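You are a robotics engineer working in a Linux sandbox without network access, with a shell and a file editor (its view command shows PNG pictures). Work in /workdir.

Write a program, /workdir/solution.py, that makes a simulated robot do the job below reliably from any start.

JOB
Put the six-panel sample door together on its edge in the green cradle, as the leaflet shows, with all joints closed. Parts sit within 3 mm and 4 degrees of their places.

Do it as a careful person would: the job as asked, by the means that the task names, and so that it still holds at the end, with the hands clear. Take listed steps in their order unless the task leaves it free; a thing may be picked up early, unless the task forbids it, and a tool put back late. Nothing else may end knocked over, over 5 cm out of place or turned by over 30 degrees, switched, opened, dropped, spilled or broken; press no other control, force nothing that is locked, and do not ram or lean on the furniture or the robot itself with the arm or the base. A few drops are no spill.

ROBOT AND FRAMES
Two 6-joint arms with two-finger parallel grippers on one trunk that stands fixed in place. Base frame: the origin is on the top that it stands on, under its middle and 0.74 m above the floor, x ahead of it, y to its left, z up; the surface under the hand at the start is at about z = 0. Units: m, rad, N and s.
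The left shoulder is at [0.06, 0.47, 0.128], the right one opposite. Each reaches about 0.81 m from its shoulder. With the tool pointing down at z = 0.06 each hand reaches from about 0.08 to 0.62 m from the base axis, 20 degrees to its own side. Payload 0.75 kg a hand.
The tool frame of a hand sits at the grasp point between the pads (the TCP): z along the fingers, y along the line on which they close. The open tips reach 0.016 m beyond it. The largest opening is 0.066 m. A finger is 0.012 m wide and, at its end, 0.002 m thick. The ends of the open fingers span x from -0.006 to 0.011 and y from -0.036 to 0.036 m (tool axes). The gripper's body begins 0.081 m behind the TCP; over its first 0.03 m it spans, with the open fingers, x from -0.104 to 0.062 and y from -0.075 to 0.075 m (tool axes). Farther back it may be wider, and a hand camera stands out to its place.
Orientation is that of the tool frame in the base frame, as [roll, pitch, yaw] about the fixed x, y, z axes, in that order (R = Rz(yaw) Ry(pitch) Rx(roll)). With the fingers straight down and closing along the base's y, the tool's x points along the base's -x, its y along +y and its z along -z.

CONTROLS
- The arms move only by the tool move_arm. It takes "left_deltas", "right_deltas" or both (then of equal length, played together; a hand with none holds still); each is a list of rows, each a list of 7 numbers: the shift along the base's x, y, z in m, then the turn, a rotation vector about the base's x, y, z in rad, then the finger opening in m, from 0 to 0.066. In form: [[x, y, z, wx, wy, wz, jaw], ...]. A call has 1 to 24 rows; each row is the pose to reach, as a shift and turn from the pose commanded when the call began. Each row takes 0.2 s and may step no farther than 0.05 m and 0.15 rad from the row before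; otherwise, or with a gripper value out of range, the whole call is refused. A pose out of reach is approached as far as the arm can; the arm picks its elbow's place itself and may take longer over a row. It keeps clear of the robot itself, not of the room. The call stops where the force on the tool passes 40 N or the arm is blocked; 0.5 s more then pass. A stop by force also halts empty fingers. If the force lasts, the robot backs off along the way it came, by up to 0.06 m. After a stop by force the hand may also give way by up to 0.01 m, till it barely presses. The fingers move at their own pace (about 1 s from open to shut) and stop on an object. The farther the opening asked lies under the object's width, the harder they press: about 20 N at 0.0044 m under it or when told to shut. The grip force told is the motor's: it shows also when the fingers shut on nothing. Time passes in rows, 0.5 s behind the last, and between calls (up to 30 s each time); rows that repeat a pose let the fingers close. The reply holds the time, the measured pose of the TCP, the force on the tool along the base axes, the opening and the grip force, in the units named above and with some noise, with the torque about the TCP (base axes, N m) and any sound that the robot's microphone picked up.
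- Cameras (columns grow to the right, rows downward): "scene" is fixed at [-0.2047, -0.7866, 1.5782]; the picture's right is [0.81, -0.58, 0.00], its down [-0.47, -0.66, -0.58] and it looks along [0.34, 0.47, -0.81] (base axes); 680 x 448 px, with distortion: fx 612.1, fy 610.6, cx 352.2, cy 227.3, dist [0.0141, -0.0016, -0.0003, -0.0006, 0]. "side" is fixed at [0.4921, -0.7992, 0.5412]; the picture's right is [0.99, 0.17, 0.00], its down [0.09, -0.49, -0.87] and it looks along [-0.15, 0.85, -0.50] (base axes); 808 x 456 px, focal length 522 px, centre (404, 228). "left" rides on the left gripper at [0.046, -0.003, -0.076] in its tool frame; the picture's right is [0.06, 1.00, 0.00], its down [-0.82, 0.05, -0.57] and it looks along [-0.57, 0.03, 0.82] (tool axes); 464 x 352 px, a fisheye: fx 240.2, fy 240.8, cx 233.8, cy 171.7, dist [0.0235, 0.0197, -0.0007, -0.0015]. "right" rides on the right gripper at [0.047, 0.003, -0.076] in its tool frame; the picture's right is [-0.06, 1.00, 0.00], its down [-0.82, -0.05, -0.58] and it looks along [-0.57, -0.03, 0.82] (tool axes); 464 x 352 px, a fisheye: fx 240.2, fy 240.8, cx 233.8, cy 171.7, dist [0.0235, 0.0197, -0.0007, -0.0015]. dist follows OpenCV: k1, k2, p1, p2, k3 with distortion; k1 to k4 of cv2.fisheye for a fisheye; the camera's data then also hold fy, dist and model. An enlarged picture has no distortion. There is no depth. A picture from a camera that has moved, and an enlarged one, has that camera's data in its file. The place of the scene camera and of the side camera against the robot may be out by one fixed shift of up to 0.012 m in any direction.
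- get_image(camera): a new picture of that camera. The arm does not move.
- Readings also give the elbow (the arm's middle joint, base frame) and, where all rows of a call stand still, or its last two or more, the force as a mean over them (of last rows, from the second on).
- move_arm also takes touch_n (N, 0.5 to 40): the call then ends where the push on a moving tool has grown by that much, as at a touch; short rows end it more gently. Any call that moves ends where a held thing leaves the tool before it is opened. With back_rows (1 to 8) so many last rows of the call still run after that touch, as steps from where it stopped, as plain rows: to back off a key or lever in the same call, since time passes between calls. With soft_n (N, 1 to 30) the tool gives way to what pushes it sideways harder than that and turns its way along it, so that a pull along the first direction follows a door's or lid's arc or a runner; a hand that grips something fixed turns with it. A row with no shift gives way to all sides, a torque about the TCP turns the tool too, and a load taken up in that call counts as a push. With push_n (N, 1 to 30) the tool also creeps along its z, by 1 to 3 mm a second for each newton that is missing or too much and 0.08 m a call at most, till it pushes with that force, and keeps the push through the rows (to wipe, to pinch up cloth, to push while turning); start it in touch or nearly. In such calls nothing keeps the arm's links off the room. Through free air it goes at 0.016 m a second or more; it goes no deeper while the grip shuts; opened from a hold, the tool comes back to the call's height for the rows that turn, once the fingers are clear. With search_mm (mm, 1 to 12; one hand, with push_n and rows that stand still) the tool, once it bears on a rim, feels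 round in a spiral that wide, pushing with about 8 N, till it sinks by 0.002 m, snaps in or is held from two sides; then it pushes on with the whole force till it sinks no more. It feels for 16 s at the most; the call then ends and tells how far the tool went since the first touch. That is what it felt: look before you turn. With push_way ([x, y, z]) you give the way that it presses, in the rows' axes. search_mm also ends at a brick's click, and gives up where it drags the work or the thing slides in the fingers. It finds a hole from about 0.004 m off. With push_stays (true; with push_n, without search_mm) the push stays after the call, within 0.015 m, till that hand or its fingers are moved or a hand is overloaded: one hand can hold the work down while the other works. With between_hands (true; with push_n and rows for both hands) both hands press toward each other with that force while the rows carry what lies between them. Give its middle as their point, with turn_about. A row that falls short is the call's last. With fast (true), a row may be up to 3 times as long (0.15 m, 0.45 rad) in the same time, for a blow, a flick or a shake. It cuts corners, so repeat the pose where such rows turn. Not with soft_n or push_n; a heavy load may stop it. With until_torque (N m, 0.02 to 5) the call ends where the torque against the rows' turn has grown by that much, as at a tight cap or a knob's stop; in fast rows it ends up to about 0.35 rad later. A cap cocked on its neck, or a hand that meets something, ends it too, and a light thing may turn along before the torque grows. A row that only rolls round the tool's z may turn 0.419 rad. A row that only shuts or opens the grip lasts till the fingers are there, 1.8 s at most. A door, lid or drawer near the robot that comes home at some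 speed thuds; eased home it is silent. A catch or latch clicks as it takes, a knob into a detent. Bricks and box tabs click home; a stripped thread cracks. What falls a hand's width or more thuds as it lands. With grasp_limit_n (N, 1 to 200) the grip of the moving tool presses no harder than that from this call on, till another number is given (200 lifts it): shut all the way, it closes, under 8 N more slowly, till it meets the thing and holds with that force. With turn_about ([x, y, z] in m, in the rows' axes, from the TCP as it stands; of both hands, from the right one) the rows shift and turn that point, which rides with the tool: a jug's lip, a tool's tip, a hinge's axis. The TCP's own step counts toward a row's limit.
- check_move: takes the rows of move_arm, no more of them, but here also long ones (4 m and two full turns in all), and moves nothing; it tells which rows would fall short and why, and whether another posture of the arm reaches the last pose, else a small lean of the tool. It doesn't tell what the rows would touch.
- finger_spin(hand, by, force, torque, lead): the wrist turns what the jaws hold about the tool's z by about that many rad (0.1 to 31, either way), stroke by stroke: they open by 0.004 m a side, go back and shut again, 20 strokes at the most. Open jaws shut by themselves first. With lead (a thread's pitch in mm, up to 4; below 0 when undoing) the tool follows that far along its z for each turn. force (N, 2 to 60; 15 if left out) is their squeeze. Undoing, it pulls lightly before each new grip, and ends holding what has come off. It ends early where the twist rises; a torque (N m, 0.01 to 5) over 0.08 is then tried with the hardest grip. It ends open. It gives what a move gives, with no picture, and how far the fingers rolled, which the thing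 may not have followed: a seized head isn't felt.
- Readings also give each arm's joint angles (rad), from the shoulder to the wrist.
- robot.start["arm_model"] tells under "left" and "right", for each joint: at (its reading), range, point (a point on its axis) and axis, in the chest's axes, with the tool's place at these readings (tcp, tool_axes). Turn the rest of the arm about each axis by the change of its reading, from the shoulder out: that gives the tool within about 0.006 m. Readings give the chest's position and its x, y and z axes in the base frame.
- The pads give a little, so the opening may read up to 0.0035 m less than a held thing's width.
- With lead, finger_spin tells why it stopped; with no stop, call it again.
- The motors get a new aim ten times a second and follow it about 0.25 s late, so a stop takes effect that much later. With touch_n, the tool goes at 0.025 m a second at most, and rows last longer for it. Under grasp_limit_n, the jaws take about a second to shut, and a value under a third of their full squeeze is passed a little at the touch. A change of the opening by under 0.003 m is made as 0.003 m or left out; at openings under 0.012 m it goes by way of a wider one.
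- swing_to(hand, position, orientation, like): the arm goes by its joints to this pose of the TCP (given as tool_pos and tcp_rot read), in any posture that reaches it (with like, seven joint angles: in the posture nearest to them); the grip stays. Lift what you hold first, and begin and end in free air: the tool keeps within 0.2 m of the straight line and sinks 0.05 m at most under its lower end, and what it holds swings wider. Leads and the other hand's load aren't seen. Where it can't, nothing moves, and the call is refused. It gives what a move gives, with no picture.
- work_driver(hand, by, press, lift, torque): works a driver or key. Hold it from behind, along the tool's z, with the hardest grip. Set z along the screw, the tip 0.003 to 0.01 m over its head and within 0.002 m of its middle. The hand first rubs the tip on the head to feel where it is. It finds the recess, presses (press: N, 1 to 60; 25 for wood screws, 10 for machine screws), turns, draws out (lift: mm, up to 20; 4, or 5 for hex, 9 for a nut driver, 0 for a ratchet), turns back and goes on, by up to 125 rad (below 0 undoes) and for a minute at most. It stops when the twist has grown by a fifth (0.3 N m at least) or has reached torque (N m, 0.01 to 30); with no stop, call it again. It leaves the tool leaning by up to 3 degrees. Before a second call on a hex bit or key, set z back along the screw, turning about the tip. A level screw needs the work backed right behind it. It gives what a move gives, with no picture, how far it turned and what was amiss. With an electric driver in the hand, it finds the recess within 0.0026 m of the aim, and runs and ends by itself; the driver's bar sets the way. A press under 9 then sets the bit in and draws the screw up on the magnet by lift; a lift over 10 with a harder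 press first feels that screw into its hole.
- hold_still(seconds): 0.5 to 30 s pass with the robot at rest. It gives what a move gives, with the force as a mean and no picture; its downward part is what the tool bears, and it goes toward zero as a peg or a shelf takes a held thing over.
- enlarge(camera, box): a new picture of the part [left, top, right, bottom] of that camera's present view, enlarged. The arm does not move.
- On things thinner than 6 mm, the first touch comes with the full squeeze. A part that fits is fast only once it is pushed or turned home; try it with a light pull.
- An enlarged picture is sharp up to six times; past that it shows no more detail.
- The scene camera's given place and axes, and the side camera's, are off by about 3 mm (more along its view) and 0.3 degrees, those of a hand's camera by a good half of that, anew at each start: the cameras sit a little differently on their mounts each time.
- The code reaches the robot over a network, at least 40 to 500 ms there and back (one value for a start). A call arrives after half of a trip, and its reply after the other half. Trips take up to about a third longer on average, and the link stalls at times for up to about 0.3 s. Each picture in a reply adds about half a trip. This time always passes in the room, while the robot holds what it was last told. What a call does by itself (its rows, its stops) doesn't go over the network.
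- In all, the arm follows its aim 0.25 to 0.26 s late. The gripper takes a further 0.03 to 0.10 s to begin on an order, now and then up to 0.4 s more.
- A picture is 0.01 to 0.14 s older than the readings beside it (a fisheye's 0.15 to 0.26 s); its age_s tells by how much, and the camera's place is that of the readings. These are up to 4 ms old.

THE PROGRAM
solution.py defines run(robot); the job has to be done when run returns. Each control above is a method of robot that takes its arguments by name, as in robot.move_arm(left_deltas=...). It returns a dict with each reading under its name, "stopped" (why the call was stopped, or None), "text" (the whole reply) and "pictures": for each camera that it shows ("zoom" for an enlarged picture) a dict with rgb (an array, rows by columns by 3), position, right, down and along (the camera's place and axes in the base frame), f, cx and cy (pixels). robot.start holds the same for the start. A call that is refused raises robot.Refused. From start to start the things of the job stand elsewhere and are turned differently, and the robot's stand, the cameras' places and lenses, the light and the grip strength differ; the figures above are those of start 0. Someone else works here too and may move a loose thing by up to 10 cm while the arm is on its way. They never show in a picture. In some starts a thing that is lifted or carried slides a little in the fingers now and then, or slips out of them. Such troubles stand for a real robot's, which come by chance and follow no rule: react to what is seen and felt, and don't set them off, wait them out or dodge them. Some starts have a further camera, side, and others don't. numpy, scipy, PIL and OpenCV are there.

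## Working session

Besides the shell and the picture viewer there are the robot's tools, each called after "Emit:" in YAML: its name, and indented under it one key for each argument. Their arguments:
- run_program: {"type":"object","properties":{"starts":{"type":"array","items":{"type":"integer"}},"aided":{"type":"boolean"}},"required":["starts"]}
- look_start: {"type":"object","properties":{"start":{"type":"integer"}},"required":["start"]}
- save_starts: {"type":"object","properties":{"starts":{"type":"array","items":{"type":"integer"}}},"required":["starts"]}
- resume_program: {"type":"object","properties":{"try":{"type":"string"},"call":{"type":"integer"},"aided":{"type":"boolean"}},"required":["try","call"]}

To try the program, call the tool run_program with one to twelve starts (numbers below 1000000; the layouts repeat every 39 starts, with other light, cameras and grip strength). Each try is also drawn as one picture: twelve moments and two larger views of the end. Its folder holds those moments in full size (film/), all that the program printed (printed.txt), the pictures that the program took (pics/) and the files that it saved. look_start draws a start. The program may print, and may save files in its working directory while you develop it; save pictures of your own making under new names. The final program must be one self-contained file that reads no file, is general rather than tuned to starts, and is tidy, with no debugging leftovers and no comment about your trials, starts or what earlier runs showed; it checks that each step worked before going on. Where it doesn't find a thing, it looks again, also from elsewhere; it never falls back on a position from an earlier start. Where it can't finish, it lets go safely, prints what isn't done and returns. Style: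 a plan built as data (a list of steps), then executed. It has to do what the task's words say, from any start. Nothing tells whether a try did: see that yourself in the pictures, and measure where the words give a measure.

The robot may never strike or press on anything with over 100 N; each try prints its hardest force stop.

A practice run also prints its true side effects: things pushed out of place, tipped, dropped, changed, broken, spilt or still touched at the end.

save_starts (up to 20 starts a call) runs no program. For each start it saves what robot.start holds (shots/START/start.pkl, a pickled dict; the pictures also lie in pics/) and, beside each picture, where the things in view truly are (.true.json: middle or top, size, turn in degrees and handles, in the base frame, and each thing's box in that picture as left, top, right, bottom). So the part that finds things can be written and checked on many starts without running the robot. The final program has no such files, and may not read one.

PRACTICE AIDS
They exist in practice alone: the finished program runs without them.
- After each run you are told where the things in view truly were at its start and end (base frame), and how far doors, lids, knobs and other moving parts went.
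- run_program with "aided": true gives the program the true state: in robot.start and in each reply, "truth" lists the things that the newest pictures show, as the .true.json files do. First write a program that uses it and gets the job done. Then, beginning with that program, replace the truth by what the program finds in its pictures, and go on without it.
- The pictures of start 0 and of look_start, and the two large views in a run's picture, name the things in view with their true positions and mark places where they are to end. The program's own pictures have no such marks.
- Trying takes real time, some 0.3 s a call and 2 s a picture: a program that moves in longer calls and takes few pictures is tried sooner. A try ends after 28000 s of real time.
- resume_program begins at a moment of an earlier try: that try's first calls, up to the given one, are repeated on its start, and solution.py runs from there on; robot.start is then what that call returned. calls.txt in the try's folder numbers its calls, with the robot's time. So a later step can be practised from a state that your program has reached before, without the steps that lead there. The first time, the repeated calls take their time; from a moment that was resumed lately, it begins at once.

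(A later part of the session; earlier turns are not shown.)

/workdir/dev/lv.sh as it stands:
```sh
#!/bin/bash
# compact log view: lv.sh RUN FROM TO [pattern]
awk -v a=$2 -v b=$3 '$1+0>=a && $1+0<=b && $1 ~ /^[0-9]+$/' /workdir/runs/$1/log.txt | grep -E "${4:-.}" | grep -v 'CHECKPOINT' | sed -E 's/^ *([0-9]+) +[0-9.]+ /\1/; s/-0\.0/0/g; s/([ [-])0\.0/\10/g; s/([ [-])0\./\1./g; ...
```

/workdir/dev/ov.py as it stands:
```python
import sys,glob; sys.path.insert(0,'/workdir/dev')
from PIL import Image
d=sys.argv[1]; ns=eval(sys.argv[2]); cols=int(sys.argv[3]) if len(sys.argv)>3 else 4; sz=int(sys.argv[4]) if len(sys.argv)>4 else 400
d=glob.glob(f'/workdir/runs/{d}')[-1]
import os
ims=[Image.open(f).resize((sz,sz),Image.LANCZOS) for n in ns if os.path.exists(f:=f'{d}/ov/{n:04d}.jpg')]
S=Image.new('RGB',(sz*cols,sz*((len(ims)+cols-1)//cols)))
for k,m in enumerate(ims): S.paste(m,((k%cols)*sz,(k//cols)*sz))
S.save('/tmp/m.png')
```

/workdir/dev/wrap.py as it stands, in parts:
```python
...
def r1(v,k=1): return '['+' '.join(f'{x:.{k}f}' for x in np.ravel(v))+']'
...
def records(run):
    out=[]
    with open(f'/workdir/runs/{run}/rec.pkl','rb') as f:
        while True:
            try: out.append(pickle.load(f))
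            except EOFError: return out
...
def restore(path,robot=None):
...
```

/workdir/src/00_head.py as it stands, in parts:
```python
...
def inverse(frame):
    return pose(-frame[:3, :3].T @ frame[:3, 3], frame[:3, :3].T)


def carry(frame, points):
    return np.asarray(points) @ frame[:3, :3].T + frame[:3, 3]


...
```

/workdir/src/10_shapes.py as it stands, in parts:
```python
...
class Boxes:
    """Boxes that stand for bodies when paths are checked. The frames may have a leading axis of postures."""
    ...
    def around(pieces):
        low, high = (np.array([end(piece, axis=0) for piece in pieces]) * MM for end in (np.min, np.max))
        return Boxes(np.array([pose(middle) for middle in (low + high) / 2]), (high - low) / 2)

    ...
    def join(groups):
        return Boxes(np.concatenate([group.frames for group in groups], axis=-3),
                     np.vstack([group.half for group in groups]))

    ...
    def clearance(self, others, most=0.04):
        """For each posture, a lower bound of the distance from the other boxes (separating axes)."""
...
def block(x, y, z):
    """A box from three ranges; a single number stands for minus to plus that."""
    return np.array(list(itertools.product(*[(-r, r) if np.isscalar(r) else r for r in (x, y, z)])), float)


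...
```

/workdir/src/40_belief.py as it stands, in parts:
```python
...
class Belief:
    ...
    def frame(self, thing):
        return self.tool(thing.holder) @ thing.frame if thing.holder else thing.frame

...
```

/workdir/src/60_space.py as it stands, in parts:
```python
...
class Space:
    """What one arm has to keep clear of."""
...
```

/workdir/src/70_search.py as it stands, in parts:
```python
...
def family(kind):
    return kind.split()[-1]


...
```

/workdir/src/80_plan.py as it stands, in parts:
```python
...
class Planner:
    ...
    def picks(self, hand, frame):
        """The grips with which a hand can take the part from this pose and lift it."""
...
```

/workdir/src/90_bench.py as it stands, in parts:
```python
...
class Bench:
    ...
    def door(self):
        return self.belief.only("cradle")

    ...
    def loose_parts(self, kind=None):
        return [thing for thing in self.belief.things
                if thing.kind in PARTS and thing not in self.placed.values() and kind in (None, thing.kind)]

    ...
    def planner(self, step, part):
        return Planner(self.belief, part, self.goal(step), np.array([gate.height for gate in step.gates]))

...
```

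View /tmp/m.png

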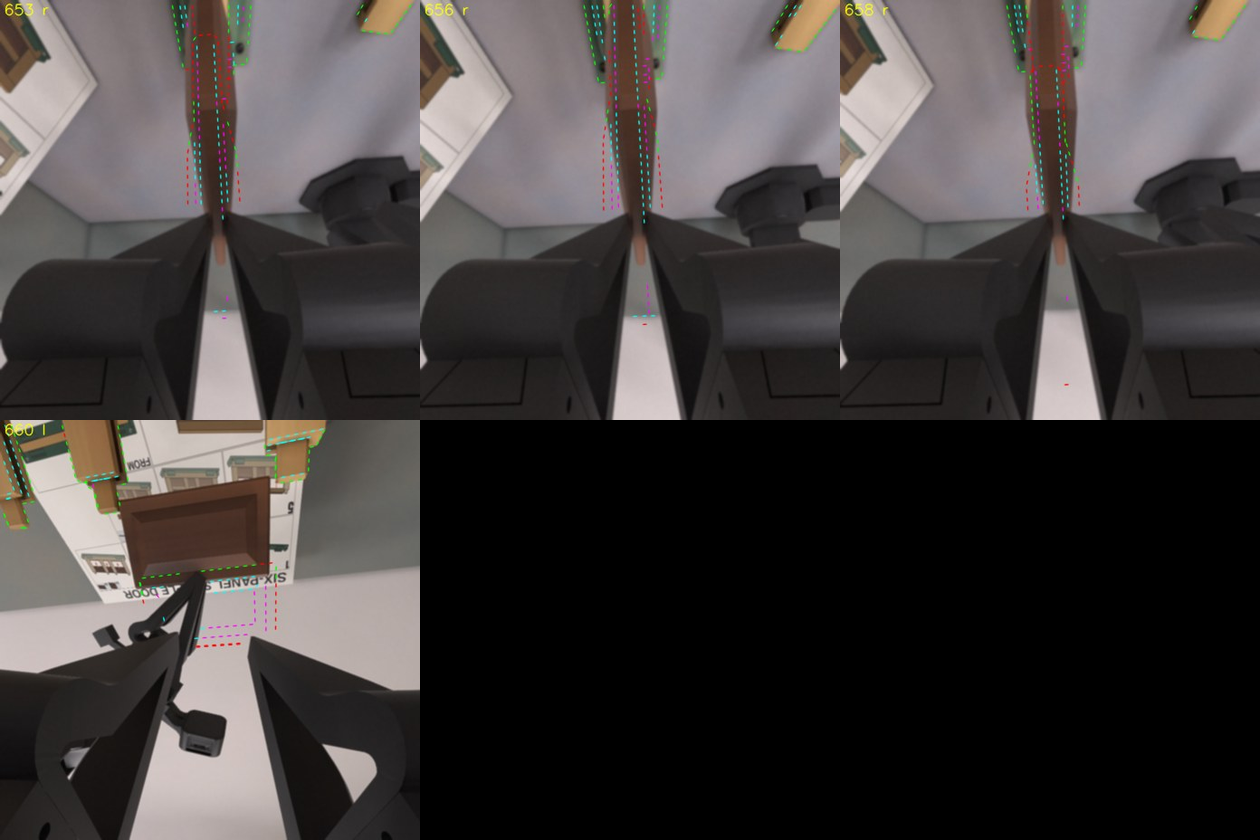

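```bash
cd /workdir; cat src/40_belief.py; grep -n "def note_grasp" -B1 -A3 src/*.py | head -5; python - <<'E'
import sys; sys.path.insert(0,'dev')
from wrap import *
for r in records('032_start49'):
    if r[0]=='call' and 644<=r[1]<=660 and r[2]=='move_arm': print(r[1], r[4]['right_gripper_width'], r[4]['right_finger_force'], r[4]['stopped'])
E
```

```text
# ---------------------------------------------------------------- what is believed

STOCK = {"cradle": 1, "leaflet": 1, "rest": 2, "stile": 2, "end rail": 2, "middle rail": 2,
         "long muntin": 2, "short muntin": 1, "large panel": 4, "small panel": 2}
PARTS = list(STOCK)[3:]
MADE_OF = {wood: [kind for kind in PARTS if SHAPES[kind].material[0] == wood] for wood in (OAK, WALNUT)}


class Thing:
    """Its frame is in the base frame or, while a hand holds it, in that hand's tool frame."""

    def __init__(self, kind, frame, rows):
        self.kind, self.shape, self.frame, self.rows = kind, SHAPES[kind], frame, rows
        self.holder = None
        self.place = None       # its place in the door, once it is there
        self.groove_seen = False

    @property
    def is_loose(self):
        return self.place is None and self.kind not in ("cradle", "leaflet")


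def without(cov, rows):
    return np.delete(np.delete(cov, rows, 0), rows, 1)


class Belief:
    """A Kalman filter over the errors of both arms and the poses of all things.

    An arm has 24 errors: of its joints, its foot, its camera's mount, and a wobble of the tool that
    is forgotten as the arm moves on. A thing's error is a small shift and turn in its own axes.
    """
    OFFSETS, FOOT, WOBBLE, MOUNT = range(4)
    PRIOR = np.array([np.array([1.5, 0.8, 0.8, 3.5, 2.0, 1.5]) * DEG, spread(4, 0.4),
                      spread(0.6, 0.15), spread(2, 0.2)])
    NOISE = spread(0.1, 0.04)       # of one reading

    def __init__(self, start):
        self.chain = {hand: Chain(start, hand) for hand in HANDS}
        self.errors = np.zeros((len(HANDS), 4, 6))
        self.cov = np.diag(np.tile(self.PRIOR.ravel(), len(HANDS)) ** 2)
        self.things, self.angles, self.opening = [], {}, {}
        self.corner = np.array([0.74, 0.58, 0])     # of the walls; the nearest it can be, until it is seen
        self.random = np.random.default_rng(0)
        self.mount = {hand: inverse(read_tool(start, hand)) @ camera_frame(start["pictures"][hand]) for hand in HANDS}
        for hand in HANDS:
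            self.angles[hand] = self.chain[hand].solve(read_tool(start, hand))[0]
            self.opening[hand] = start[hand + "_gripper_width"]

    # -- the arms

    @staticmethod
    def rows(hand, group):
        first = 24 * HANDS.index(hand) + 6 * group
        return slice(first, first + 6)

    def error(self, hand, group):
        return self.errors[HANDS.index(hand), group]

    def foot(self, hand):
        shoulder = pose(self.chain[hand].shoulder)
        return shoulder @ nudge(self.error(hand, self.FOOT)) @ inverse(shoulder)

    def links(self, hand, angles=None):
        """Where the upper arm, the forearm and the tool truly are at these readings."""
        angles = self.angles[hand] if angles is None else angles
        upper, fore, tool = self.chain[hand].links(angles + self.error(hand, self.OFFSETS))
        foot = self.foot(hand)
        return foot @ upper, foot @ fore, foot @ tool @ nudge(self.error(hand, self.WOBBLE))

    def tool(self, hand, angles=None):
        return self.links(hand, angles)[2]

    def lens(self, hand):
        return self.mount[hand] @ nudge(self.error(hand, self.MOUNT))

    def camera(self, hand):
        return self.tool(hand) @ self.lens(hand)

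    def solve(self, hand, tools, reserve=0.0):
        """The readings at which the tool truly has these poses, and the strain of those postures."""
        chain = self.chain[hand]
        angles, spare = chain.solve(inverse(self.foot(hand)) @ tools @ inverse(nudge(self.error(hand, self.WOBBLE))))
        angles = angles - self.error(hand, self.OFFSETS)
        return angles, chain.strain(angles, spare, reserve)

    def tool_gain(self, hand):
        """The tool's twist about the base origin for each error."""
        chain, gain = self.chain[hand], np.zeros((6, len(self.cov)))
        gain[:, self.rows(hand, self.OFFSETS)] = chain.twists(self.angles[hand] + self.error(hand, self.OFFSETS))
        gain[:, self.rows(hand, self.FOOT)] = adjoint(pose(chain.shoulder))
        gain[:, self.rows(hand, self.WOBBLE)] = adjoint(self.tool(hand))
        return gain

    def camera_gain(self, hand):
        gain = self.tool_gain(hand)
        gain[:, self.rows(hand, self.MOUNT)] = adjoint(self.camera(hand))
        return gain

    def note_tool(self, hand, read):
        """Takes in a new reading of the tool's pose."""
        angles = self.chain[hand].solve(read)[0]
        kept = np.exp(-np.linalg.norm(angles - self.angles[hand]) / 0.6)
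        rows = self.rows(hand, self.WOBBLE)
        self.error(hand, self.WOBBLE)[:] *= kept
        self.cov[rows] *= kept
        self.cov[:, rows] *= kept
        self.loosen(rows, np.hypot(self.PRIOR[self.WOBBLE] * np.sqrt(1 - kept ** 2), self.NOISE))
        self.angles[hand] = angles

    def set_arms(self, angles, opening):
        for hand in HANDS:
            self.note_tool(hand, self.chain[hand].tool(angles[hand]))
        self.opening = dict(opening)

    def robot_bodies(self, hand, own_view):
        upper, fore, tool = self.links(hand)
        fingers = [(FINGER, tool @ frame) for frame in finger_frames(self.opening[hand])]
        return fingers + [(PALM, tool), (UPPER_ARM, upper), (FOREARM, fore)] + ([] if own_view else [(LENS, tool)])

    # -- the things

    def add(self, kind, frame, doubt):
        thing = Thing(kind, frame, slice(len(self.cov), len(self.cov) + 6))
        self.cov = np.pad(self.cov, (0, 6))
        self.things.append(thing)
        self.loosen(thing.rows, doubt)
        return thing

    def remove(self, thing):
        self.cov = without(self.cov, thing.rows)
        self.things.remove(thing)
        for index, other in enumerate(self.things):
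            first = self.errors.size + 6 * index
            other.rows = slice(first, first + 6)

    def only(self, kind):
        return next(thing for thing in self.things if thing.kind == kind)

    def count(self, kind, which=bool):
        return sum(thing.kind == kind and which(thing) for thing in self.things)

    def lacking(self, kinds=STOCK):
        return [kind for kind in kinds if self.count(kind) < STOCK[kind]]

    def frame(self, thing):
        return self.tool(thing.holder) @ thing.frame if thing.holder else thing.frame

    def gain(self, thing):
        gain = self.tool_gain(thing.holder) if thing.holder else np.zeros((6, len(self.cov)))
        gain[:, thing.rows] = adjoint(self.frame(thing))
        return gain

    def held_by(self, hand):
        return next((thing for thing in self.things if thing.holder == hand), None)

    def hand_to(self, thing, holder):
        """From now on the thing goes with this hand, or stays where it is if there is none."""
        frame, gain = self.frame(thing), self.gain(thing)
        change = np.eye(len(self.cov))
        change[thing.rows] = adjoint(inverse(frame)) @ (gain - self.tool_gain(holder) if holder else gain)
        self.cov = change @ self.cov @ change.T
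        thing.holder, thing.frame = holder, inverse(self.tool(holder)) @ frame if holder else frame

    def turn_over(self, thing, half_turn):
        change = np.eye(len(self.cov))
        change[thing.rows, thing.rows] = adjoint(inverse(half_turn))
        self.cov = change @ self.cov @ change.T
        thing.frame = thing.frame @ half_turn

    def loosen(self, rows, doubt):
        self.cov[rows, rows] += np.diag(doubt ** 2)

    def loosen_thing(self, thing, doubt, about=None):
        """The thing may have moved by this much in the axes of a frame: the base's at its middle, if none is given."""
        frame = self.frame(thing)
        gain = adjoint(inverse(frame) @ (pose(frame[:3, 3]) if about is None else about)) * doubt
        self.cov[thing.rows, thing.rows] += gain @ gain.T

    def apply(self, change):
        self.errors = self.errors + change[:self.errors.size].reshape(self.errors.shape)
        for thing in self.things:
            thing.frame = thing.frame @ nudge(change[thing.rows])

    def measure(self, gain, miss, doubt):
        """Takes in that gain @ errors = miss, to within doubt."""
        kalman = self.cov @ gain.T @ np.linalg.inv(gain @ self.cov @ gain.T + np.diag(doubt ** 2))
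        self.apply(kalman @ miss)
        self.cov = self.cov - kalman @ gain @ self.cov

    def put(self, thing, base, place, doubt):
        """Whatever was known of a thing, it now has this place on another, to within doubt."""
        change = np.eye(len(self.cov))
        thing.frame = base.frame @ place
        change[thing.rows] = adjoint(inverse(thing.frame)) @ self.gain(base)
        self.cov = change @ self.cov @ change.T
        self.loosen(thing.rows, doubt)

    def tie(self, thing, base, place, doubt):
        """Takes in that a thing has this place on another, to within doubt."""
        gain = adjoint(inverse(thing.frame)) @ (self.gain(thing) - self.gain(base))
        self.measure(gain, gap(inverse(thing.frame) @ base.frame @ place, np.eye(4)), doubt)

    def note_grasp(self, thing, hand):
        """The thing now goes with this hand, square between its pads."""
        self.hand_to(thing, hand)
        pads = self.tool(hand) @ pose(PAD)
        self.loosen_thing(thing, spread((0.8, 2, 0.8), (3, 1.5, 3)), pads)
        held = inverse(pose(PAD)) @ thing.frame
        normal = max(np.r_[held[:3, :3].T, -held[:3, :3].T], key=lambda axis: axis[1])
        lean = np.cross(normal, EY)
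        gain = adjoint(inverse(pads)) @ (self.gain(thing) - self.tool_gain(hand))
        self.measure(gain[[1, 3, 5]], np.array([-held[:3, 3] @ normal, lean[0], lean[2]]), spread(0.5, 1)[[1, 3, 5]])

    def loosen_grip(self, thing, slide, swing):
        """A held thing may have slid by so many mm and swung by so many degrees between the pads."""
        self.loosen_thing(thing, spread((slide, 0.2, slide), (0.35, swing, 0.35)), self.tool(thing.holder) @ pose(PAD))

    def copy(self):
        twin = copy.copy(self)
        twin.errors, twin.cov, twin.things = self.errors.copy(), self.cov.copy(), list(map(copy.copy, self.things))
        twin.angles, twin.opening = dict(self.angles), dict(self.opening)
        return twin

    # -- pictures

    def bodies(self, viewer):
        robot = [body for hand in HANDS for body in self.robot_bodies(hand, hand == viewer)]
        return [(thing.shape, self.frame(thing)) for thing in self.things] + robot

    def edges(self, picture, root, wanted):
        """The edges that a picture should show, and by how many pixels each error in root's columns shifts them."""
        edges = Edges(picture, self.camera(picture.hand), self.bodies(picture.hand), wanted)
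        gain, eye = np.zeros((len(edges.body), root.shape[1])), self.camera_gain(picture.hand)
        for index in np.unique(edges.body):
            chosen = edges.body == index
            gain[chosen] = edges.rows[chosen] @ ((self.gain(self.things[index]) - eye) @ root)
        return edges, gain

    def fit(self, picture, wanted):
        """The errors that fit a picture best, their covariance, the fit's score and each thing's support."""
        variances, axes = np.linalg.eigh(self.cov)
        root = axes * np.sqrt(np.maximum(variances, 0))
        u, left_out = np.zeros(len(root)), []
        for attempt in range(3):
            trial = self.copy()
            trial.apply(root @ u)
            edges, gain = trial.edges(picture, root, wanted)
            if len(gain) < 8:
                return None
            offset, doubt, before = -gain @ u, np.linalg.norm(gain, axis=1), gain @ u
            edges.seek(np.clip(3 * doubt, 6, 110 if attempt == 0 else 12))
            starts = [u]
            if attempt == 0 and np.percentile(doubt / edges.blur, 90) > 2:
                sizes, ways = np.linalg.eigh(gain.T @ gain)
                ways = ways[:, sizes > 1]
                starts += list(guess_widely(edges, gain @ ways, offset, self.random) @ ways.T)
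            use = ~np.isin(edges.body, left_out)
            fits = [settle(edges, gain, offset, start, (4, 3, 2, 1.5, 1.5), use) for start in starts]
            scores = [edges.score(offset + gain @ fit[0], 1.5 * edges.blur) - 0.5 * fit[0] @ fit[0] for fit in fits]
            u, information, matched = fits[int(np.argmax(scores))]
            support = edges.support(matched)
            poor = [index for index, share in support.items() if share < 0.35]
            if poor == left_out and np.abs(gain @ u - before).max() < 3:
                break
            left_out = poor
        merit = max(scores) - np.where(edges.mixed, 0.25, 0.14).sum()
        return Fit(root @ u, root @ np.linalg.solve(information, root.T), merit, support, edges, matched)

    def see(self, picture, unmoved=()):
        """Takes in a picture. Gives the support of each thing that it should show well.

        Loose things that it does not show where expected may have slid a little, on the table or in the fingers.
        """
        wanted = [index for index, thing in enumerate(self.things) if thing.kind != "leaflet"]     # its print misleads
        fit = self.fit(picture, wanted) if wanted else None
        if fit is None:
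            return {}
        trial = self.copy()
        poor = [trial.things[index] for index, share in fit.support.items()
                if share < 0.55 and self.things[index].is_loose and self.things[index] not in unmoved]
        for thing in poor:
            if thing.holder:
                trial.loosen_grip(thing, 5, 8)
            else:
                trial.loosen_thing(thing, spread((4, 4, 1.5), 2))
        second = poor and trial.fit(picture, wanted)
        if second and second.merit > fit.merit + 1.5:
            fit = second
        if max(fit.support.values(), default=0) > 0.45:
            self.take(fit)
        return {self.things[index]: share for index, share in fit.support.items()}

    def take(self, fit):
        self.apply(fit.change)
        self.cov = fit.cov


@dataclass
class Fit:
    change: np.ndarray
    cov: np.ndarray
    merit: float        # above 0 if its edges are found more often than by chance
    support: dict
    edges: Edges
    matched: np.ndarray


def read_tool(reply, hand):
    return pose(reply[hand + "_tool_pos"], Rotation.from_euler("xyz", reply[hand + "_tcp_rot"]).as_matrix())
src/40_belief.py-205-
src/40_belief.py:206:    def note_grasp(self, thing, hand):
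src/40_belief.py-207-        """The thing now goes with this hand, square between its pads."""
src/40_belief.py-208-        self.hand_to(thing, hand)
src/40_belief.py-209-        pads = self.tool(hand) @ pose(PAD)
645 0.0131 32.8 None
646 0.0054 33.0 None
648 0.0054 33.0 None
649 0.0054 33.2 None
651 0.0054 33.3 None
654 0.0054 33.0 None
657 0.0054 33.0 None
659 0.0054 31.9 None
```

```bash
cd /workdir; sed -n 1,66p src/70_search.py; sed -n 75,260p src/70_search.py
```

```text
# ---------------------------------------------------------------- finding things on the table

CELL = 3 * MM       # of maps of the table
COARSE = 4          # pixels
MAP_X, MAP_Y = np.arange(-0.03, 0.86, CELL), np.arange(-0.70, 0.70, CELL)
HALF_TURNS = [np.eye(4), spin(EZ, 180), spin(EX, 180), spin(EY, 180)]
ALIKE = {"stile": HALF_TURNS[:2], "end rail": HALF_TURNS[::2]}      # turns that change nothing; all four if not listed
FLAT, UPRIGHT = [spin(EX, -90)], [np.eye(4)]
RESTING = {"stile": FLAT + UPRIGHT + [spin(EX, 180)], "rail": FLAT + [spin(EY, 90), spin(EY, -90)],
           "muntin": UPRIGHT + FLAT, "panel": FLAT + UPRIGHT}       # the first is how they are laid out
LYING = {"stile": spread((3, 0.1, 3), (0.1, 4, 0.1)), "rail": spread((3, 0.1, 3), (0.1, 4, 0.1)),
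         "muntin": spread((3, 3, 0.1), (0.1, 0.1, 4))}      # how well a map tells their poses then, in their own axes
FILLINGS = sorted(set(itertools.permutations(["small panel", "large panel", "large panel"])))       # of a rest
IN_SLOTS = [pose([0, slot * MM, 0.042]) for slot in SLOTS]


def family(kind):
    return kind.split()[-1]


def alike(kind):
    return ALIKE.get(kind, HALF_TURNS)


class View:
    """A picture kept with the readings that go with it, and what its colours suggest."""

    def __init__(self, belief, picture):
        self.picture, self.angles, self.opening = picture, dict(belief.angles), dict(belief.opening)
        logs = np.log(cv2.resize(picture.rgb, None, fx=0.5, fy=0.5, interpolation=cv2.INTER_AREA))
        self.lit = (logs.max(2) > np.log(62)).astype(np.float32)
        grey = (self.lit > 0) & (np.abs(logs[..., 0] - logs[..., 2]) < 0.35) & (logs[..., 1] < logs[..., ::2].mean(2))
        red, green, blue = np.moveaxis(logs - np.median(logs[grey] if grey.any() else logs[0], axis=0), 2, 0)
        glare = ramp(logs[..., 0], np.log(200), np.log(225))        # washes the red out first
        wood = ramp(red - blue + 0.1 * glare, 0.22, 0.36) * ramp(red - green + 0.2 * glare, 0.03, 0.1)
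        reddish = ramp((red - green) / np.maximum(red - blue, 0.1), 0.43, 0.51)
        self.signs = {"wood": wood, OAK: wood * (1 - reddish), WALNUT: wood * reddish,
                      "green": ramp(green - (red + blue) / 2, 0.13, 0.22),
                      "paper": ramp(red + 2 * (red - blue), 0.1, 0.4) * ramp(blue, -0.05, 0.05),
                      "wall": np.clip(green - (red + blue) / 2, 0, 0.1)}

    def recall(self, belief):
        """Sets a belief's arms to where they were when the picture was taken."""
        belief.set_arms(self.angles, self.opening)
        return belief

    def expected(self, belief):
        """The camera's pose, and coarse pictures of the depth, the body and the material that it should see."""
        then, picture = self.recall(belief.copy()), self.picture
        camera = then.camera(picture.hand)
        pixels = np.stack(np.meshgrid(*[np.arange(size // COARSE) for size in picture.size]), 2) * COARSE + 1.5
        rays = picture.rays(pixels.reshape(-1, 2)) @ camera[:3, :3].T
        hits = cast_scene(then.bodies(picture.hand), camera[:3, 3], rays)[:3]
        return camera, *(hit.reshape(pixels.shape[:2]).astype(np.float32) for hit in hits)


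def ramp(value, low, high):
    return np.clip((value - low) / (high - low), 0, 1)


def map_cells(height):
    return np.stack(np.broadcast_arrays(MAP_X[:, None], MAP_Y, height), 2)


class Outlines:
    """Where some views show a sort of wood although the belief holds none there, and where they do not."""

    def __init__(self, belief, views, wood):
        self.belief, self.layers = belief, []
        for view in views:
            camera, depth, _, material = view.expected(belief)
            odds = cv2.resize((2 * view.signs[wood] - 1) * view.lit, depth.shape[::-1], interpolation=cv2.INTER_AREA)
            odds[np.isin(material, (PAPER, ROOM)) & (odds > 0)] *= 0.2      # the leaflet has pictures of wood
            odds[cv2.dilate(np.isin(material, (wood, ROBOT)).astype(np.uint8), np.ones((3, 3))) > 0] = 0
            self.layers.append((view.picture, camera, np.pad(depth, 1), np.pad(odds, 1)))

    def odds(self, points):
        """For each view its camera's place, and how much it speaks for the wood at these points, from -1 to 1."""
        for picture, camera, depth, odds in self.layers:
            local = carry(inverse(camera), points)
            local[..., 2] = np.maximum(local[..., 2], 1e-4)
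            cell = np.clip((picture.project(local) + 0.5) / COARSE + 1, 0, np.array(depth.shape[::-1]) - 1).astype(int)
            cell = cell[..., 1], cell[..., 0]
            yield camera[:3, 3], odds[cell] * (local[..., 2] < depth[cell] + 4 * MM)

    def occupancy(self, points):
        odds = np.array([odds for _, odds in self.odds(points)])
        return odds.sum(0) / (np.abs(odds).sum(0) + 0.5)

    def cover(self, shape, frames):
        """For each pose of a shape, the area that speaks for it less that against it, and both together."""
        points, facings = (vectors @ frames[:, :3, :3].transpose(0, 2, 1) for vectors in shape.skin)
        total = np.zeros((2, len(frames)))
        for eye, odds in self.odds(points + frames[:, None, :3, 3]):
            areas = odds * np.maximum((facings * unit(eye - frames[:, None, :3, 3])).sum(2), 0)
            total += areas.sum(1), np.abs(areas).sum(1)
        return total

    def spots(self):
        """Where there seems to be such wood, the largest spots first."""
        heights = np.array([0.008, 0.025, 0.05, 0.08])
        occupancy = np.array([self.occupancy(map_cells(height)) - height for height in heights])
        wood = cv2.morphologyEx((occupancy.max(0) > 0.4).astype(np.uint8), cv2.MORPH_OPEN, np.ones((3, 3)))
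        count, labels = cv2.connectedComponents(wood)
        worth, cells = np.maximum(occupancy.max(0), 0) ** 4, map_cells(heights[occupancy.argmax(0)])
        order = 1 + np.argsort(-np.bincount(labels.ravel(), worth.ravel(), count)[1:])
        return [np.average(cells[labels == label], 0, worth[labels == label]) for label in order[:6]]

    def likely_poses(self, kind, spot):
        """A few poses of a part near a spot that cover the wood best and go through nothing, from a random search."""
        shape, random, solid = SHAPES[kind], self.belief.random, surroundings(self.belief, self.belief.things)

        def merit(frames):
            sunk = -shape.boxes.at(frames).clearance(solid, 0.0)
            below = np.abs(frames[:, 2, :3]) @ shape.high - frames[:, 2, 3]
            return self.cover(shape, frames)[0] * (1 - ramp(sunk, 0.009, 0.025)) * (1 - ramp(below, 0.002, 0.02))

        places = spot + random.normal(0, 0.033, (6000, 3))
        places = random.choice(places[np.argsort(-self.occupancy(places))[:250]], 4000)
        frames = np.vstack([resting_poses(random, kind, places[:1500]), random_poses(random, places[1500:])])
        merits = merit(frames)
        for keep, size in zip((120, 80, 60, 40, 30, 20, 20, 12, 12, 12), np.geomspace(0.01, 0.0012, 10)):
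            steps = random.normal(0, size, (1200, 6)) * (random.random((1200, 6)) < 0.6)
            steps[:keep] = 0
            steps = poses(steps[:, :3], Rotation.from_rotvec(steps[:, 3:] / shape.levers).as_matrix())
            brood = frames[np.argsort(-merits)[:keep]] @ steps.reshape(-1, keep, 4, 4)
            merits = merit(brood.reshape(-1, 4, 4)).reshape(-1, keep)
            frames, merits = brood[merits.argmax(0), np.arange(keep)], merits.max(0)
        chosen = []
        for frame in frames[np.argsort(-merits)]:
            if all(shape.apart(frame @ turned, known) > 6 * MM for known in chosen for turned in HALF_TURNS):
                chosen.append(frame)
        return chosen[:3]


@dataclass
class Guess:
    kind: str
    frame: np.ndarray
    doubt: np.ndarray
    panels: tuple = ()      # in the slots of a rest

    def add_to(self, belief):
        thing = belief.add(self.kind, self.frame, self.doubt)
        for kind, slot in zip(self.panels, IN_SLOTS):
            belief.put(belief.add(kind, self.frame, np.zeros(6)), thing, slot, spread((1, 0.4, 0.3), (1.5, 0.3, 0.4)))
        return thing


class Search:
    """Finds what some views show and the belief does not hold yet."""

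    def __init__(self, belief, views, missed=()):
        self.belief, self.views, self.prior = belief, views, belief.cov.copy()
        self.earlier = set(belief.things)
        self.missed = list(missed)      # kinds and poses in which things may still be found

    def review(self):
        """Takes all views in anew, so that none counts twice, and forgets loose things that they do not bear out."""
        belief, known = self.belief, len(self.prior)
        angles, opening = dict(belief.angles), belief.opening
        belief.cov[:known, :known] = self.prior
        self.prior = belief.cov.copy()
        supports = [view.recall(belief).see(view.picture, set(belief.things) - self.earlier) for view in self.views]
        belief.set_arms(angles, opening)
        for thing in list(belief.things):
            shares = [support[thing] for support in supports if thing in support]
            if thing.is_loose and not thing.holder and shares and np.mean(shares) < 0.55:
                self.missed.append((thing.kind, thing.frame))
                self.forget(thing)

    def forget(self, thing):
        self.prior = without(self.prior, thing.rows)
        self.belief.remove(thing)

    def forget_all(self):
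        for thing in [thing for thing in self.belief.things if thing.kind != "cradle" and not thing.holder]:
            self.forget(thing)

    def chart(self, sign, height):
        """A map of how much the views show a sign at some height where no known body hides the spot."""
        cells = map_cells(height)
        total, weight = np.zeros((2, *cells.shape[:2]))
        for view in self.views:
            camera, _, body, _ = view.expected(self.belief)
            bare = cv2.resize(cv2.erode((body < 0).astype(np.float32), np.ones((3, 3))), view.lit.shape[::-1])
            local = carry(inverse(camera), cells)
            local[..., 2] = np.maximum(local[..., 2], 1e-4)
            where = np.clip(view.picture.project(local) / 2 - 0.25, -9, 999).astype(np.float32)
            worth = cv2.remap(bare * view.lit, where, None, cv2.INTER_LINEAR)
            worth *= (camera[2, 3] * 0.3 / ((cells - camera[:3, 3]) ** 2).sum(2)) ** 2
            total += worth * cv2.remap(view.signs[sign], where, None, cv2.INTER_LINEAR)
            weight += worth
        return (total / (weight + 0.01)).astype(np.float32), weight

    @staticmethod
    def match(chart, inside, around, yaws):
        """The best place for boxes inside which a map is high and around which it is low: (score, pose)."""
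        reach = int(np.linalg.norm(np.abs(around.frames[:, :2, 3]) + around.half.max(1)[:, None], axis=1).max() / CELL) + 2
        best = (-1.0, np.eye(4))
        for yaw in yaws:
            masks = np.zeros((2, 2 * reach + 1, 2 * reach + 1), np.uint8)
            for mask, boxes in zip(masks, (inside, around)):
                for frame, half in zip(boxes.frames, boxes.half):
                    corners = carry(spin(EZ, yaw) @ frame, block(*half))[:, 1::-1] / CELL + reach
                    cv2.fillConvexPoly(mask, cv2.convexHull(np.round(corners * 16).astype(np.int32)), 1, shift=4)
            masks[1][masks[0] > 0] = 0
            scores = cv2.filter2D(chart, -1, masks[0] / masks[0].sum() - masks[1] / masks[1].sum(),
                                  borderType=cv2.BORDER_CONSTANT)
            i, j = np.unravel_index(scores.argmax(), scores.shape)
            if scores[i, j] > best[0]:
                best = (scores[i, j], pose([MAP_X[i], MAP_Y[j], 0]) @ spin(EZ, yaw))
        return best

    def footprint(self, chart, kind, resting=np.eye(4), step=5):
        """The best match of a kind of thing that rests on the table this way up: (score, pose)."""
        shape = SHAPES[kind]
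        resting = shifted(resting, -carry(resting, shape.corners)[:, 2].min() * EZ)
        boxes = shape.boxes.at(resting)
        score, frame = self.match(chart, Boxes(boxes.frames, boxes.half + 2 * MM),
                                  Boxes(boxes.frames, boxes.half + 14 * MM), np.arange(0, 180, step))
        return score, frame @ resting

    @staticmethod
    def wipe(chart, kind, frame):
        corners = carry(frame, SHAPES[kind].corners + np.sign(SHAPES[kind].corners) * 5 * MM)
        cells = np.round((corners[:, 1::-1] - [MAP_Y[0], MAP_X[0]]) / CELL).astype(np.int32)
        cv2.fillConvexPoly(chart, cv2.convexHull(cells), 0)

    def best_views(self, point, count):
        def size(view):
            camera = view.recall(self.belief.copy()).camera(view.picture.hand)
            local = carry(inverse(camera), point)
            share = view.picture.project(local) / view.picture.size
            inside = local[2] > 0 and 0.03 < share.min() and share.max() < 0.97
            return inside * (1 if share[1] < 0.5 else 0.6) / np.linalg.norm(local)
        return sorted(self.views, key=size, reverse=True)[:count]

    def weigh(self, guess, views):
        """Fits a guess to the edges in some views. Gives how well they bear it out, and the guess as fitted."""
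        trial = self.belief.copy()
        thing = guess.add_to(trial)
        wanted = range(len(self.belief.things), len(trial.things))
        for view in views:
            fit = view.recall(trial).fit(view.picture, wanted)
            if fit and max(fit.support.values(), default=0) > 0.4:
                trial.take(fit)
        fits = [view.recall(trial).fit(view.picture, wanted) for view in views]
        doubt = np.sqrt(np.diag(trial.cov)[thing.rows])
        return sum(fit.merit for fit in fits if fit), replace(guess, frame=thing.frame, doubt=doubt)
```

```bash
cd /workdir; W=150 bash dev/lv.sh 032_start46 312 400 'stroke|TROUB|CAUGHT|approach' | head -50; echo; W=150 bash dev/lv.sh 032_start51 736 1010 'LOST|FOUND|shove|CAUGHT|pick|!!'
```

```text
312stroke [20, 13] aim [0 0]
317stroked False [-1.5 1.8 12.8 -1.5 1.6 13.0]
317stroke [13] aim [0 0]
326stroked False [-1.8 1.9 12.8 -1.8 2.1 12.7]
329stroke [20, 13] aim [-.4 0]
335stroked False [-1.5 2.4 12.6 -1.5 2.0 12.7]
335stroke [13] aim [-.4 -.6]
344stroked False [-2.0 1.8 12.7 -2.0 1.7 12.7]
347stroke [20, 13] aim [.6 -.8]
353stroked False [-.3 -.4 19.0 -.3 -.8 20.1]
353stroke [20, 13] aim [-.2 -1.0]
362stroked False [-3.0 1.3 12.9 -3.0 1.1 12.4]
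365stroke [20, 13] aim [-.6 -1.0]
371stroked False [-1.7 1.0 12.8 -1.7 .8 12.5]
371stroke [13] aim [-.8 -1.0]
380stroked False [-2.0 1.4 12.8 -2.0 1.2 12.5]
384CAUGHT right end rail: the right end rail does not go in
387approach
398stroke [20, 13] aim [0 0]

736pick large panel cost 2.5 right w14 at [0 0 5] z[.77 00 -.64]
750 !! right stopped in row 13 (right hand): the held thing left the tool; the commanded pose is now the measured one ['heard: thud'] F [-.2 -.4 -.4]
750CAUGHT upper left panel: the large panel is not where it was
750LOST large panel [453 -43 232]
765FOUND large panel [469 -83 12] up [02 .97 -.23]
765pick large panel cost 7.1 left w14 at [-36 0 -9] z[.34 00 .94]
810pick small panel cost 1.4 right w14 at [6 0 5] z[.50 00 -.87]
847shove large panel
856LOST large panel [470 37 11]
870FOUND large panel [461 11 13] up [03 .98 .19]
870shove large panel
879LOST large panel [462 91 13]
894FOUND large panel [461 80 12] up [01 .98 -.19]
894shove large panel
903LOST large panel [481 3 11]
917FOUND large panel [479 11 10] up [02 1.00 00]
917shove large panel
926LOST large panel [489 50 9]
940FOUND large panel [484 37 9] up [02 1.00 01]
940shove large panel
948LOST large panel [484 97 8]
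963FOUND large panel [481 88 9] up [02 -1.00 00]
963CAUGHT upper right panel: no large panel lies so that it can be taken and fitted
963shove large panel
970LOST large panel [482 208 9]
984FOUND large panel [489 206 8] up [01 -1.00 00]
984pick large panel cost 7.0 left w64 at [24 -6 0] z[-.34 .94 00] meet [251 50 172] next w14 at [-18 0 -4] z[.34 00 .94]
```

```bash
cd /workdir; W=150 bash dev/lv.sh 032_start46 300 345 | head -60; W=150 bash dev/lv.sh 032_start46 396 411
```

```text
300 jaw l 47 -> 47.3 F .1
301 push l lag [.7 .1 .2 -.1 .1 -.2] F [-.6 -1.5 -.8] 
302 see r *endrai:8 dT [.2 .1] slip [-.5 -.2 -.6 -.1 -.6 -.2] 
303approach
306 see r *endrai:8 dT [.2 .1] slip [.2 0 -.3 .3 0 -.3] off [-.4 .2 47.9 -.2 -.2 .1]
308 see l *endrai:9 dT [1.2 .2] slip [.2 .1 .9 -.3 1.9 0] off [-2.0 .3 47.4 0 1.7 0]
309 see r *endrai:8 dT [.4 .1] slip [.5 .1 .1 .1 -.5 -.3] off [-2.3 .4 47.4 .1 1.3 .3]
311 see l2 *endrai:9 dT [.1 .1] slip [-2.8 .1 2.4 -.1 .9 -.2] off [-.2 .2 25.2 .5 .8 .5]
312 see r *endrai:8 dT [.3 .1] slip [.3 .1 .1 -.1 -.4 -.2] off [-.2 .4 25.1 .7 .5 .6]
312stroke [20, 13] aim [0 0]
314settle 2 .4 [1.5 .9 2.1 .5 -.7 .6] -> [.1 .1 .7 .2 0 .2]
315push r lag [1.5 2.2 5.7 1.1 -.2 -.4] F [.4 .3 4.1] off [-2.6 1.8 12.6 .2 1.0 -.4]
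316see l *endrai:9 dT [0 .2] slip [.1 0 -.2 0 -1.3 0] off [-1.9 1.7 12.9 .2 -.2 -.4]
317see r *endrai:7 dT [.3 .1] slip [.1 .2 .1 .1 -.2 0] off [-2.1 1.6 12.9 .1 -.4 -.3]
317stroked False [-1.5 1.8 12.8 -1.5 1.6 13.0]
317stroke [13] aim [0 0]
318push r lag [.8 -.3 .1 .1 -.1 .2] F [-.9 .4 -.6] off [.2 .8 18.1 .1 .1 .2]
319see l *endrai:9 dT [.2 .1] slip [0 .1 0 -.3 .1 -.2] off [.3 1.1 18.1 .5 .2 .1]
320see r *endrai:7 dT [.1 0] slip [0 .1 .2 0 -.1 .1] off [.3 1.1 18.1 .4 .1 .1]
323settle 3 .9 [1.7 -.1 2.1 .1 -.4 .1] -> [.9 -.3 .5 .2 -.1 -.2]
324push r lag [1.0 1.4 6.0 .8 -.1 -.2] F [-.7 .3 2.6] off [-1.7 1.2 12.9 .2 .8 -.2]
325see l *endrai:9 dT [.1 .1] slip [-.1 0 -.1 -.1 -.4 -.1] off [-1.3 1.2 12.8 .3 .5 -.1]
326see r *endrai:8 dT [.2 .1] slip [.1 0 .1 .2 -.3 -.5] off [-1.5 1.3 12.7 .5 .2 .3]
326stroked False [-1.8 1.9 12.8 -1.8 2.1 12.7]
327push r lag [.2 .9 1.1 .2 0 -.1] F [.3 1.0 0] off [-2.4 1.5 27.3 .6 .4 .3]
328see l *endrai:9 dT [.1 0] slip [-.5 -.1 0 .2 .3 .3] off [-2.0 1.1 26.9 .2 .6 .2]
329see r *endrai:8 dT [.3 .1] slip [.4 0 .1 -.1 -.4 -.3] off [-2.2 1.1 26.8 .4 .3 .4]
329stroke [20, 13] aim [-.4 0]
332settle 3 2.3 [1.6 2.3 3.8 .3 -.4 .4] -> [-2.1 -.6 -.8 -.2 .4 .2]
333push r lag [2.1 1.0 5.5 .7 -.2 -.3] F [-.3 -.2 3.9] off [-1.6 2.2 12.3 .2 .6 -.2]
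334see l *endrai:9 dT [.1 .1] slip [.2 0 -.1 0 -.6 0] off [-1.5 2.2 12.6 .2 .1 -.3]
335see r *endrai:8 dT [.4 .1] slip [0 .1 -.3 -.1 -.2 .4] off [-1.6 2.1 12.7 0 -.1 -.6]
335stroked False [-1.5 2.4 12.6 -1.5 2.0 12.7]
335stroke [13] aim [-.4 -.6]
336push r lag [1.7 -1.0 -1.1 0 -.2 -.2] F [2.0 -.1 -1.9] off [.7 1.3 16.9 .2 -.1 -.2]
337see l *endrai:9 dT [.1 0] slip [0 0 -.3 0 .2 0] off [.9 1.3 17.1 .3 .1 -.3]
338see r *endrai:8 dT [.2 .1] slip [0 -.2 .3 0 -.1 -.1] off [.8 1.2 17.0 .3 0 -.1]
341settle 3 1.3 [2.2 -1.2 1.0 0 -.3 -.1] -> [1.4 .4 .4 0 -.3 .1]
342push r lag [1.5 1.5 6.0 .8 -.4 -.2] F [-.7 -.2 2.5] off [-2.1 1.2 12.8 .4 .8 -.2]
343see l *endrai:9 dT [.1 .1] slip [-.1 0 .1 0 -.7 0] off [-1.8 1.2 12.7 .4 .2 -.2]
344see r *endrai:8 dT [.2 .1] slip [.1 0 0 -.1 -.2 0] off [-2.0 1.1 12.7 .4 0 -.2]
344stroked False [-2.0 1.8 12.7 -2.0 1.7 12.7]
345push r lag [1.6 .4 -.4 0 -.3 0] F [1.3 -.2 -.4] off [-2.3 2.9 25.6 .7 -.1 -.2]
397 see l *endrai:9 dT [.3 .1] slip [0 0 .1 0 .1 0] off [-1.0 -1.6 30.1 0 .2 .2]
398 see r *endrai:8 dT [.3 .1] slip [-.1 0 -.1 0 -.1 0] off [-1.0 -1.5 30.3 -.1 0 .2]
398stroke [20, 13] aim [0 0]
399settle 1 .6 [-1.7 1.0 7.3 0 .1 .2] -> [.5 -.1 0 -.3 -.1 -.1]
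400push r lag [.1 -.2 1.2 -.1 0 0] F [.2 -.7 -.1] off [.4 0 7.8 0 -.1 0]
401see l *endrai:9 dT [.4 0] slip [.4 0 -.2 0 .6 0] off [-.1 0 8.3 0 .5 -.1]
402see r *endrai:8 dT [.2 0] slip [-.3 0 .3 0 -.5 0] off [0 0 8.0 0 0 -.1]
402stroked True [0 .1 8.0 0 0 8.0]
403push r lag [.1 1.0 4.2 .5 -.3 -.2] F [.7 0 2.7] off [-1.1 .3 .4 .3 .5 -.2]
404see l *endrai:9 dT [.3 .1] slip [-.3 0 -.3 0 -.1 .1] off [-.6 .1 .4 .2 .4 -.2]
405see r *endrai:8 dT [.2 .1] slip [.3 0 .2 .2 -.5 0] off [-.6 -.1 .5 0 -.1 0]
405let_go right
406 jaw r 31 -> 31.1 F .1
407 push r lag [-1.2 -.2 -.7 0 .1 .1] F [-.4 .2 0] 
408is_seated end rail left
409 see l dT [.1 0] off [-1.3 -.3 3.0 0 -.2 0]
411 see l dT [.6 .2] off [-1.2 0 -.5 -.8 0 .3]
411 -> True
411STEP 5 lower left panel
411find_groove large panel
411find_groove large panel
411find_groove large panel
411find_groove large panel
411pick large panel cost 11.1 right w14 at [-18 0 0] z[.34 00 -.94] meet [243 -58 137] next w14 at [36 -0 -4] z[.34 00 .94]
```

```bash
cd /workdir; python dev/ov.py 032_start46 '[310,311,316,317,405,406]' 3 420
```

```text
(no output)
```

```bash
cd /workdir; cat dev/ed.py; ls -d runs/03[0-2]*/ck/1.pkl | wc -l; cat > dev/t_alley.py <<'E'
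import sys; sys.path.insert(0,'/workdir/dev')
from wrap import *
for f in sorted(glob.glob('/workdir/runs/03[0-2]*/ck/1.pkl')):
    job=restore(f); B=job.belief; slab=Boxes.around([block(200,12,(0,190))]).at(job.door.frame)
    for part in job.loose_parts():
        loc=carry(inverse(job.door.frame),part.frame[:3,3])
        d=part.shape.boxes.at(part.frame).clearance(slab,0.2)[0]
        if d<0.13 and family(part.kind)!='panel' and (loc[1]>0 or d<.08):
            P=job.planner(PLAN[1],part); a=[P.picks(h,part.frame).cost.min(initial=99) for h in HANDS]
            P.space={h:Space(B,h,[part],[slab],other_arm=False) for h in HANDS}; b=[P.picks(h,part.frame).cost.min(initial=99) for h in HANDS]
            print(f.split('/')[3],part.kind,r1(loc[:2]*1e3,0),f'{d*1e3:.0f}',r1(a),r1(b),flush=True)
E
python dev/t_alley.py
```

```text
import re
def sub(f,a,b):
    p='/workdir/src/'+f; s=open(p).read(); assert s.count(a)==1,(f,s.count(a),a[:60]); open(p,'w').write(s.replace(a,b))
def between(f,a,b,new):
    """replaces from a up to (not including) b"""
    p='/workdir/src/'+f; s=open(p).read(); assert s.count(a)==1,(f,s.count(a),a); i=s.index(a); j=s.index(b,i+1) if b else len(s); open(p,'w').write(s[:i]+new+s[j:])
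19
031_start31 end rail [-250 -156] 71 [0.5 99.0] [0.6 99.0]
031_start31 long muntin [-266 105] 95 [0.2 99.0] [0.2 99.0]
031_start32 end rail [-273 -65] 50 [0.5 99.0] [0.6 99.0]
031_start32 long muntin [-252 90] 79 [0.2 99.0] [0.3 99.0]
031_start34 end rail [-270 -86] 50 [0.7 99.0] [0.7 99.0]
031_start34 long muntin [-337 82] 82 [0.1 99.0] [0.1 99.0]
031_start35 stile [14 -85] 53 [0.7 0.7] [99.0 99.0]
031_start35 end rail [-259 -67] 48 [0.5 99.0] [0.6 99.0]
031_start35 long muntin [-30 88] 65 [0.6 1.1] [99.0 99.0]
031_start36 end rail [-272 -60] 48 [0.5 99.0] [0.7 99.0]
031_start36 long muntin [-64 114] 83 [0.5 1.1] [0.9 2.2]
031_start38 end rail [-254 -19] 36 [1.0 99.0] [1.6 99.0]
031_start39 end rail [-269 -74] 47 [0.5 99.0] [0.7 99.0]
031_start39 long muntin [59 117] 88 [2.2 0.7] [99.0 1.0]
032_start40 end rail [-263 -67] 46 [0.5 99.0] [0.6 99.0]
032_start40 long muntin [-127 73] 27 [0.5 99.0] [99.0 99.0]
032_start41 end rail [-253 -132] 51 [0.5 99.0] [0.6 99.0]
032_start41 long muntin [-20 56] 31 [99.0 99.0] [99.0 99.0]
032_start41 long muntin [-251 66] 40 [0.1 99.0] [0.1 99.0]
032_start41 short muntin [-348 51] 129 [0.1 99.0] [0.1 99.0]
032_start42 end rail [-246 -162] 72 [0.5 99.0] [0.6 99.0]
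032_start42 long muntin [-320 138] 115 [0.4 99.0] [0.4 99.0]
032_start43 end rail [-252 -117] 41 [0.5 99.0] [0.5 99.0]
032_start43 long muntin [-274 94] 59 [0.1 99.0] [0.1 99.0]
032_start44 end rail [-277 -103] 64 [2.0 99.0] [2.0 99.0]
032_start44 long muntin [-113 110] 85 [0.5 99.0] [0.5 99.0]
032_start44 long muntin [-296 161] 125 [0.4 99.0] [0.4 99.0]
032_start45 end rail [-266 -86] 44 [0.5 99.0] [0.5 99.0]
032_start45 long muntin [-293 66] 64 [0.1 99.0] [0.1 99.0]
032_start46 end rail [-247 -75] 37 [0.5 99.0] [0.6 99.0]
032_start46 long muntin [-282 159] 104 [0.3 99.0] [0.3 99.0]
032_start47 end rail [-267 -109] 64 [0.5 99.0] [0.5 99.0]
032_start47 short muntin [-169 67] 25 [0.5 99.0] [1.8 99.0]
032_start48 end rail [-270 -131] 63 [0.9 99.0] [0.9 99.0]
032_start48 long muntin [-177 95] 49 [0.8 99.0] [0.9 99.0]
032_start49 end rail [-261 -151] 64 [0.5 99.0] [0.6 99.0]
032_start49 long muntin [-226 65] 47 [0.3 99.0] [0.4 99.0]
032_start49 short muntin [-68 95] 58 [0.6 99.0] [99.0 99.0]
032_start50 end rail [-251 -137] 44 [0.5 99.0] [0.6 99.0]
032_start50 long muntin [-171 97] 27 [0.3 99.0] [0.3 99.0]
032_start51 end rail [-254 -97] 37 [0.5 99.0] [0.5 99.0]
032_start51 short muntin [-118 103] 71 [0.5 99.0] [2.9 99.0]
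```

```bash
cd /workdir; python - <<'E'
import re,glob,collections
C=collections.defaultdict(collections.Counter); low=[]
for f in sorted(glob.glob('runs/03[0-2]*/log.txt')):
    prev=''
    for l in open(f):
        m=re.search(r'see (\w+) .*\*(\w+):(\d+)',l)
        if m:
            C[m[2]][int(m[3])]+=1
            if int(m[3])<=5 and '032' in f: low.append(f.split('/')[1][4:]+' '+l.strip()[:95])
for k,c in C.items(): print(k,sorted(c.items()))
print('\n'.join(low[:45]))
E
sed -n 260,370p src/70_search.py | grep -n "def stray" -A32
```

```text
shortm [(6, 3), (7, 1), (8, 36), (9, 211)]
longmu [(6, 1), (7, 2), (8, 36), (9, 481), (10, 13)]
largep [(1, 2), (2, 2), (4, 4), (5, 4), (6, 10), (7, 36), (8, 529), (9, 425), (10, 7)]
smallp [(6, 4), (7, 34), (8, 252), (9, 145)]
stile [(6, 21), (7, 162), (8, 259), (9, 551), (10, 6)]
endrai [(7, 4), (8, 151), (9, 380), (10, 1)]
middle [(8, 22), (9, 397)]
start49 647 1172.9  see r *largep:4 dT [1.2 0.1] slip [-0.3 -0.2 2.2 -1.0 0.8 -0.0]
start49 650 1180.5  see r *largep:5 longmu:3 dT [0.6 0.1] slip [-3.4 -0.4 0.5 0.4 1.4 0.1] off [-3.1 0.
start49 652 1185.8  see l *largep:4 dT [0.5 0.0] slip [-1.0 0.1 -1.6 -0.1 -2.1 0.1] off [-2.9 0.3 109.5
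start49 653 1185.8  see r *largep:5 longmu:2 dT [0.1 0.0] slip [-2.8 -0.3 2.3 0.6 -0.1 -0.2] off [-6.5 
start49 655 1188.8  see l2 *largep:4 middle:4 dT [0.3 0.2] slip [5.0 -0.3 -4.1 0.2 0.4 0.8] off [4.0 -1
start49 656 1188.8  see r *largep:4 dT [0.4 0.1] slip [0.0 -0.4 -0.6 0.5 0.3 -0.4] off [4.1 -1.5 93.7 0
start49 660 1194.6   see l *largep:5 dT [1.0 0.2] slip [-7.8 -0.0 -14.7 0.1 -17.3 -0.1] off [2.4 0.5 12
start49 663 1198.8  see l *largep:1 dT [0.4 0.2] slip [-0.0 0.0 -0.0 -0.0 -0.0 -0.0]
start49 667 1207.5  see l *largep:2 dT [0.6 0.1] slip [0.0 -0.0 -0.0 0.0 -0.0 -0.0]
start49 671 1216.0  see l *largep:1 dT [0.5 0.2] slip [0.0 -0.0 0.0 0.0 0.0 -0.0]
start49 674 1221.0  see l *largep:2 dT [0.5 0.1] slip [0.0 0.0 0.0 -0.0 -0.0 -0.0]
start51 749 1518.4  see r2 *largep:5 dT [2.1 0.3] slip [8.4 0.2 8.3 -0.3 6.2 0.3]
92:    def stray(self, wood, spot):
93-        """Finds a part near a spot, however it lies. Tells whether it did."""
94-        views, weighed = self.best_views(spot, 5), []
95-        outlines = Outlines(self.belief, views, wood)
96-        kinds = [kind for kind in MADE_OF[wood] if self.belief.count(kind, lambda thing: not thing.is_loose) < STOCK[kind]]
97-        guesses = [(kind, frame @ spin(EX, roll)) for kind in kinds for frame in outlines.likely_poses(kind, spot)
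98-                   for roll in (0, 90)[:1 + (family(kind) == "muntin")]]        # its outline is much the same either way
99-        standing = [(kind, rest.frame @ slot) for rest in self.belief.things if rest.kind == "rest"
100-                    for slot in IN_SLOTS for kind in MADE_OF[WALNUT]]
101-        guesses += [(kind, frame) for known, within in ((self.missed, 0.15), (standing, 0.05)) for kind, frame in known
102-                    if kind in kinds and np.linalg.norm(frame[:3, 3] - spot) < within]
103-        for kind, frame in guesses:
104-            doubt = np.r_[[2.5 * MM] * 3, np.minimum(3.5 * MM / SHAPES[kind].levers, 0.2)]
105-            merit, guess = self.weigh(Guess(kind, frame, doubt), views)
106-            net, total = outlines.cover(SHAPES[kind], guess.frame[None])[:, 0]
107-            if net > 0.3 * total + 1e-4:
108-                weighed.append((merit * net / total, guess))
109-        if part := self.add_best(weighed):
110-            self.review()
111-        return part in self.belief.things
```

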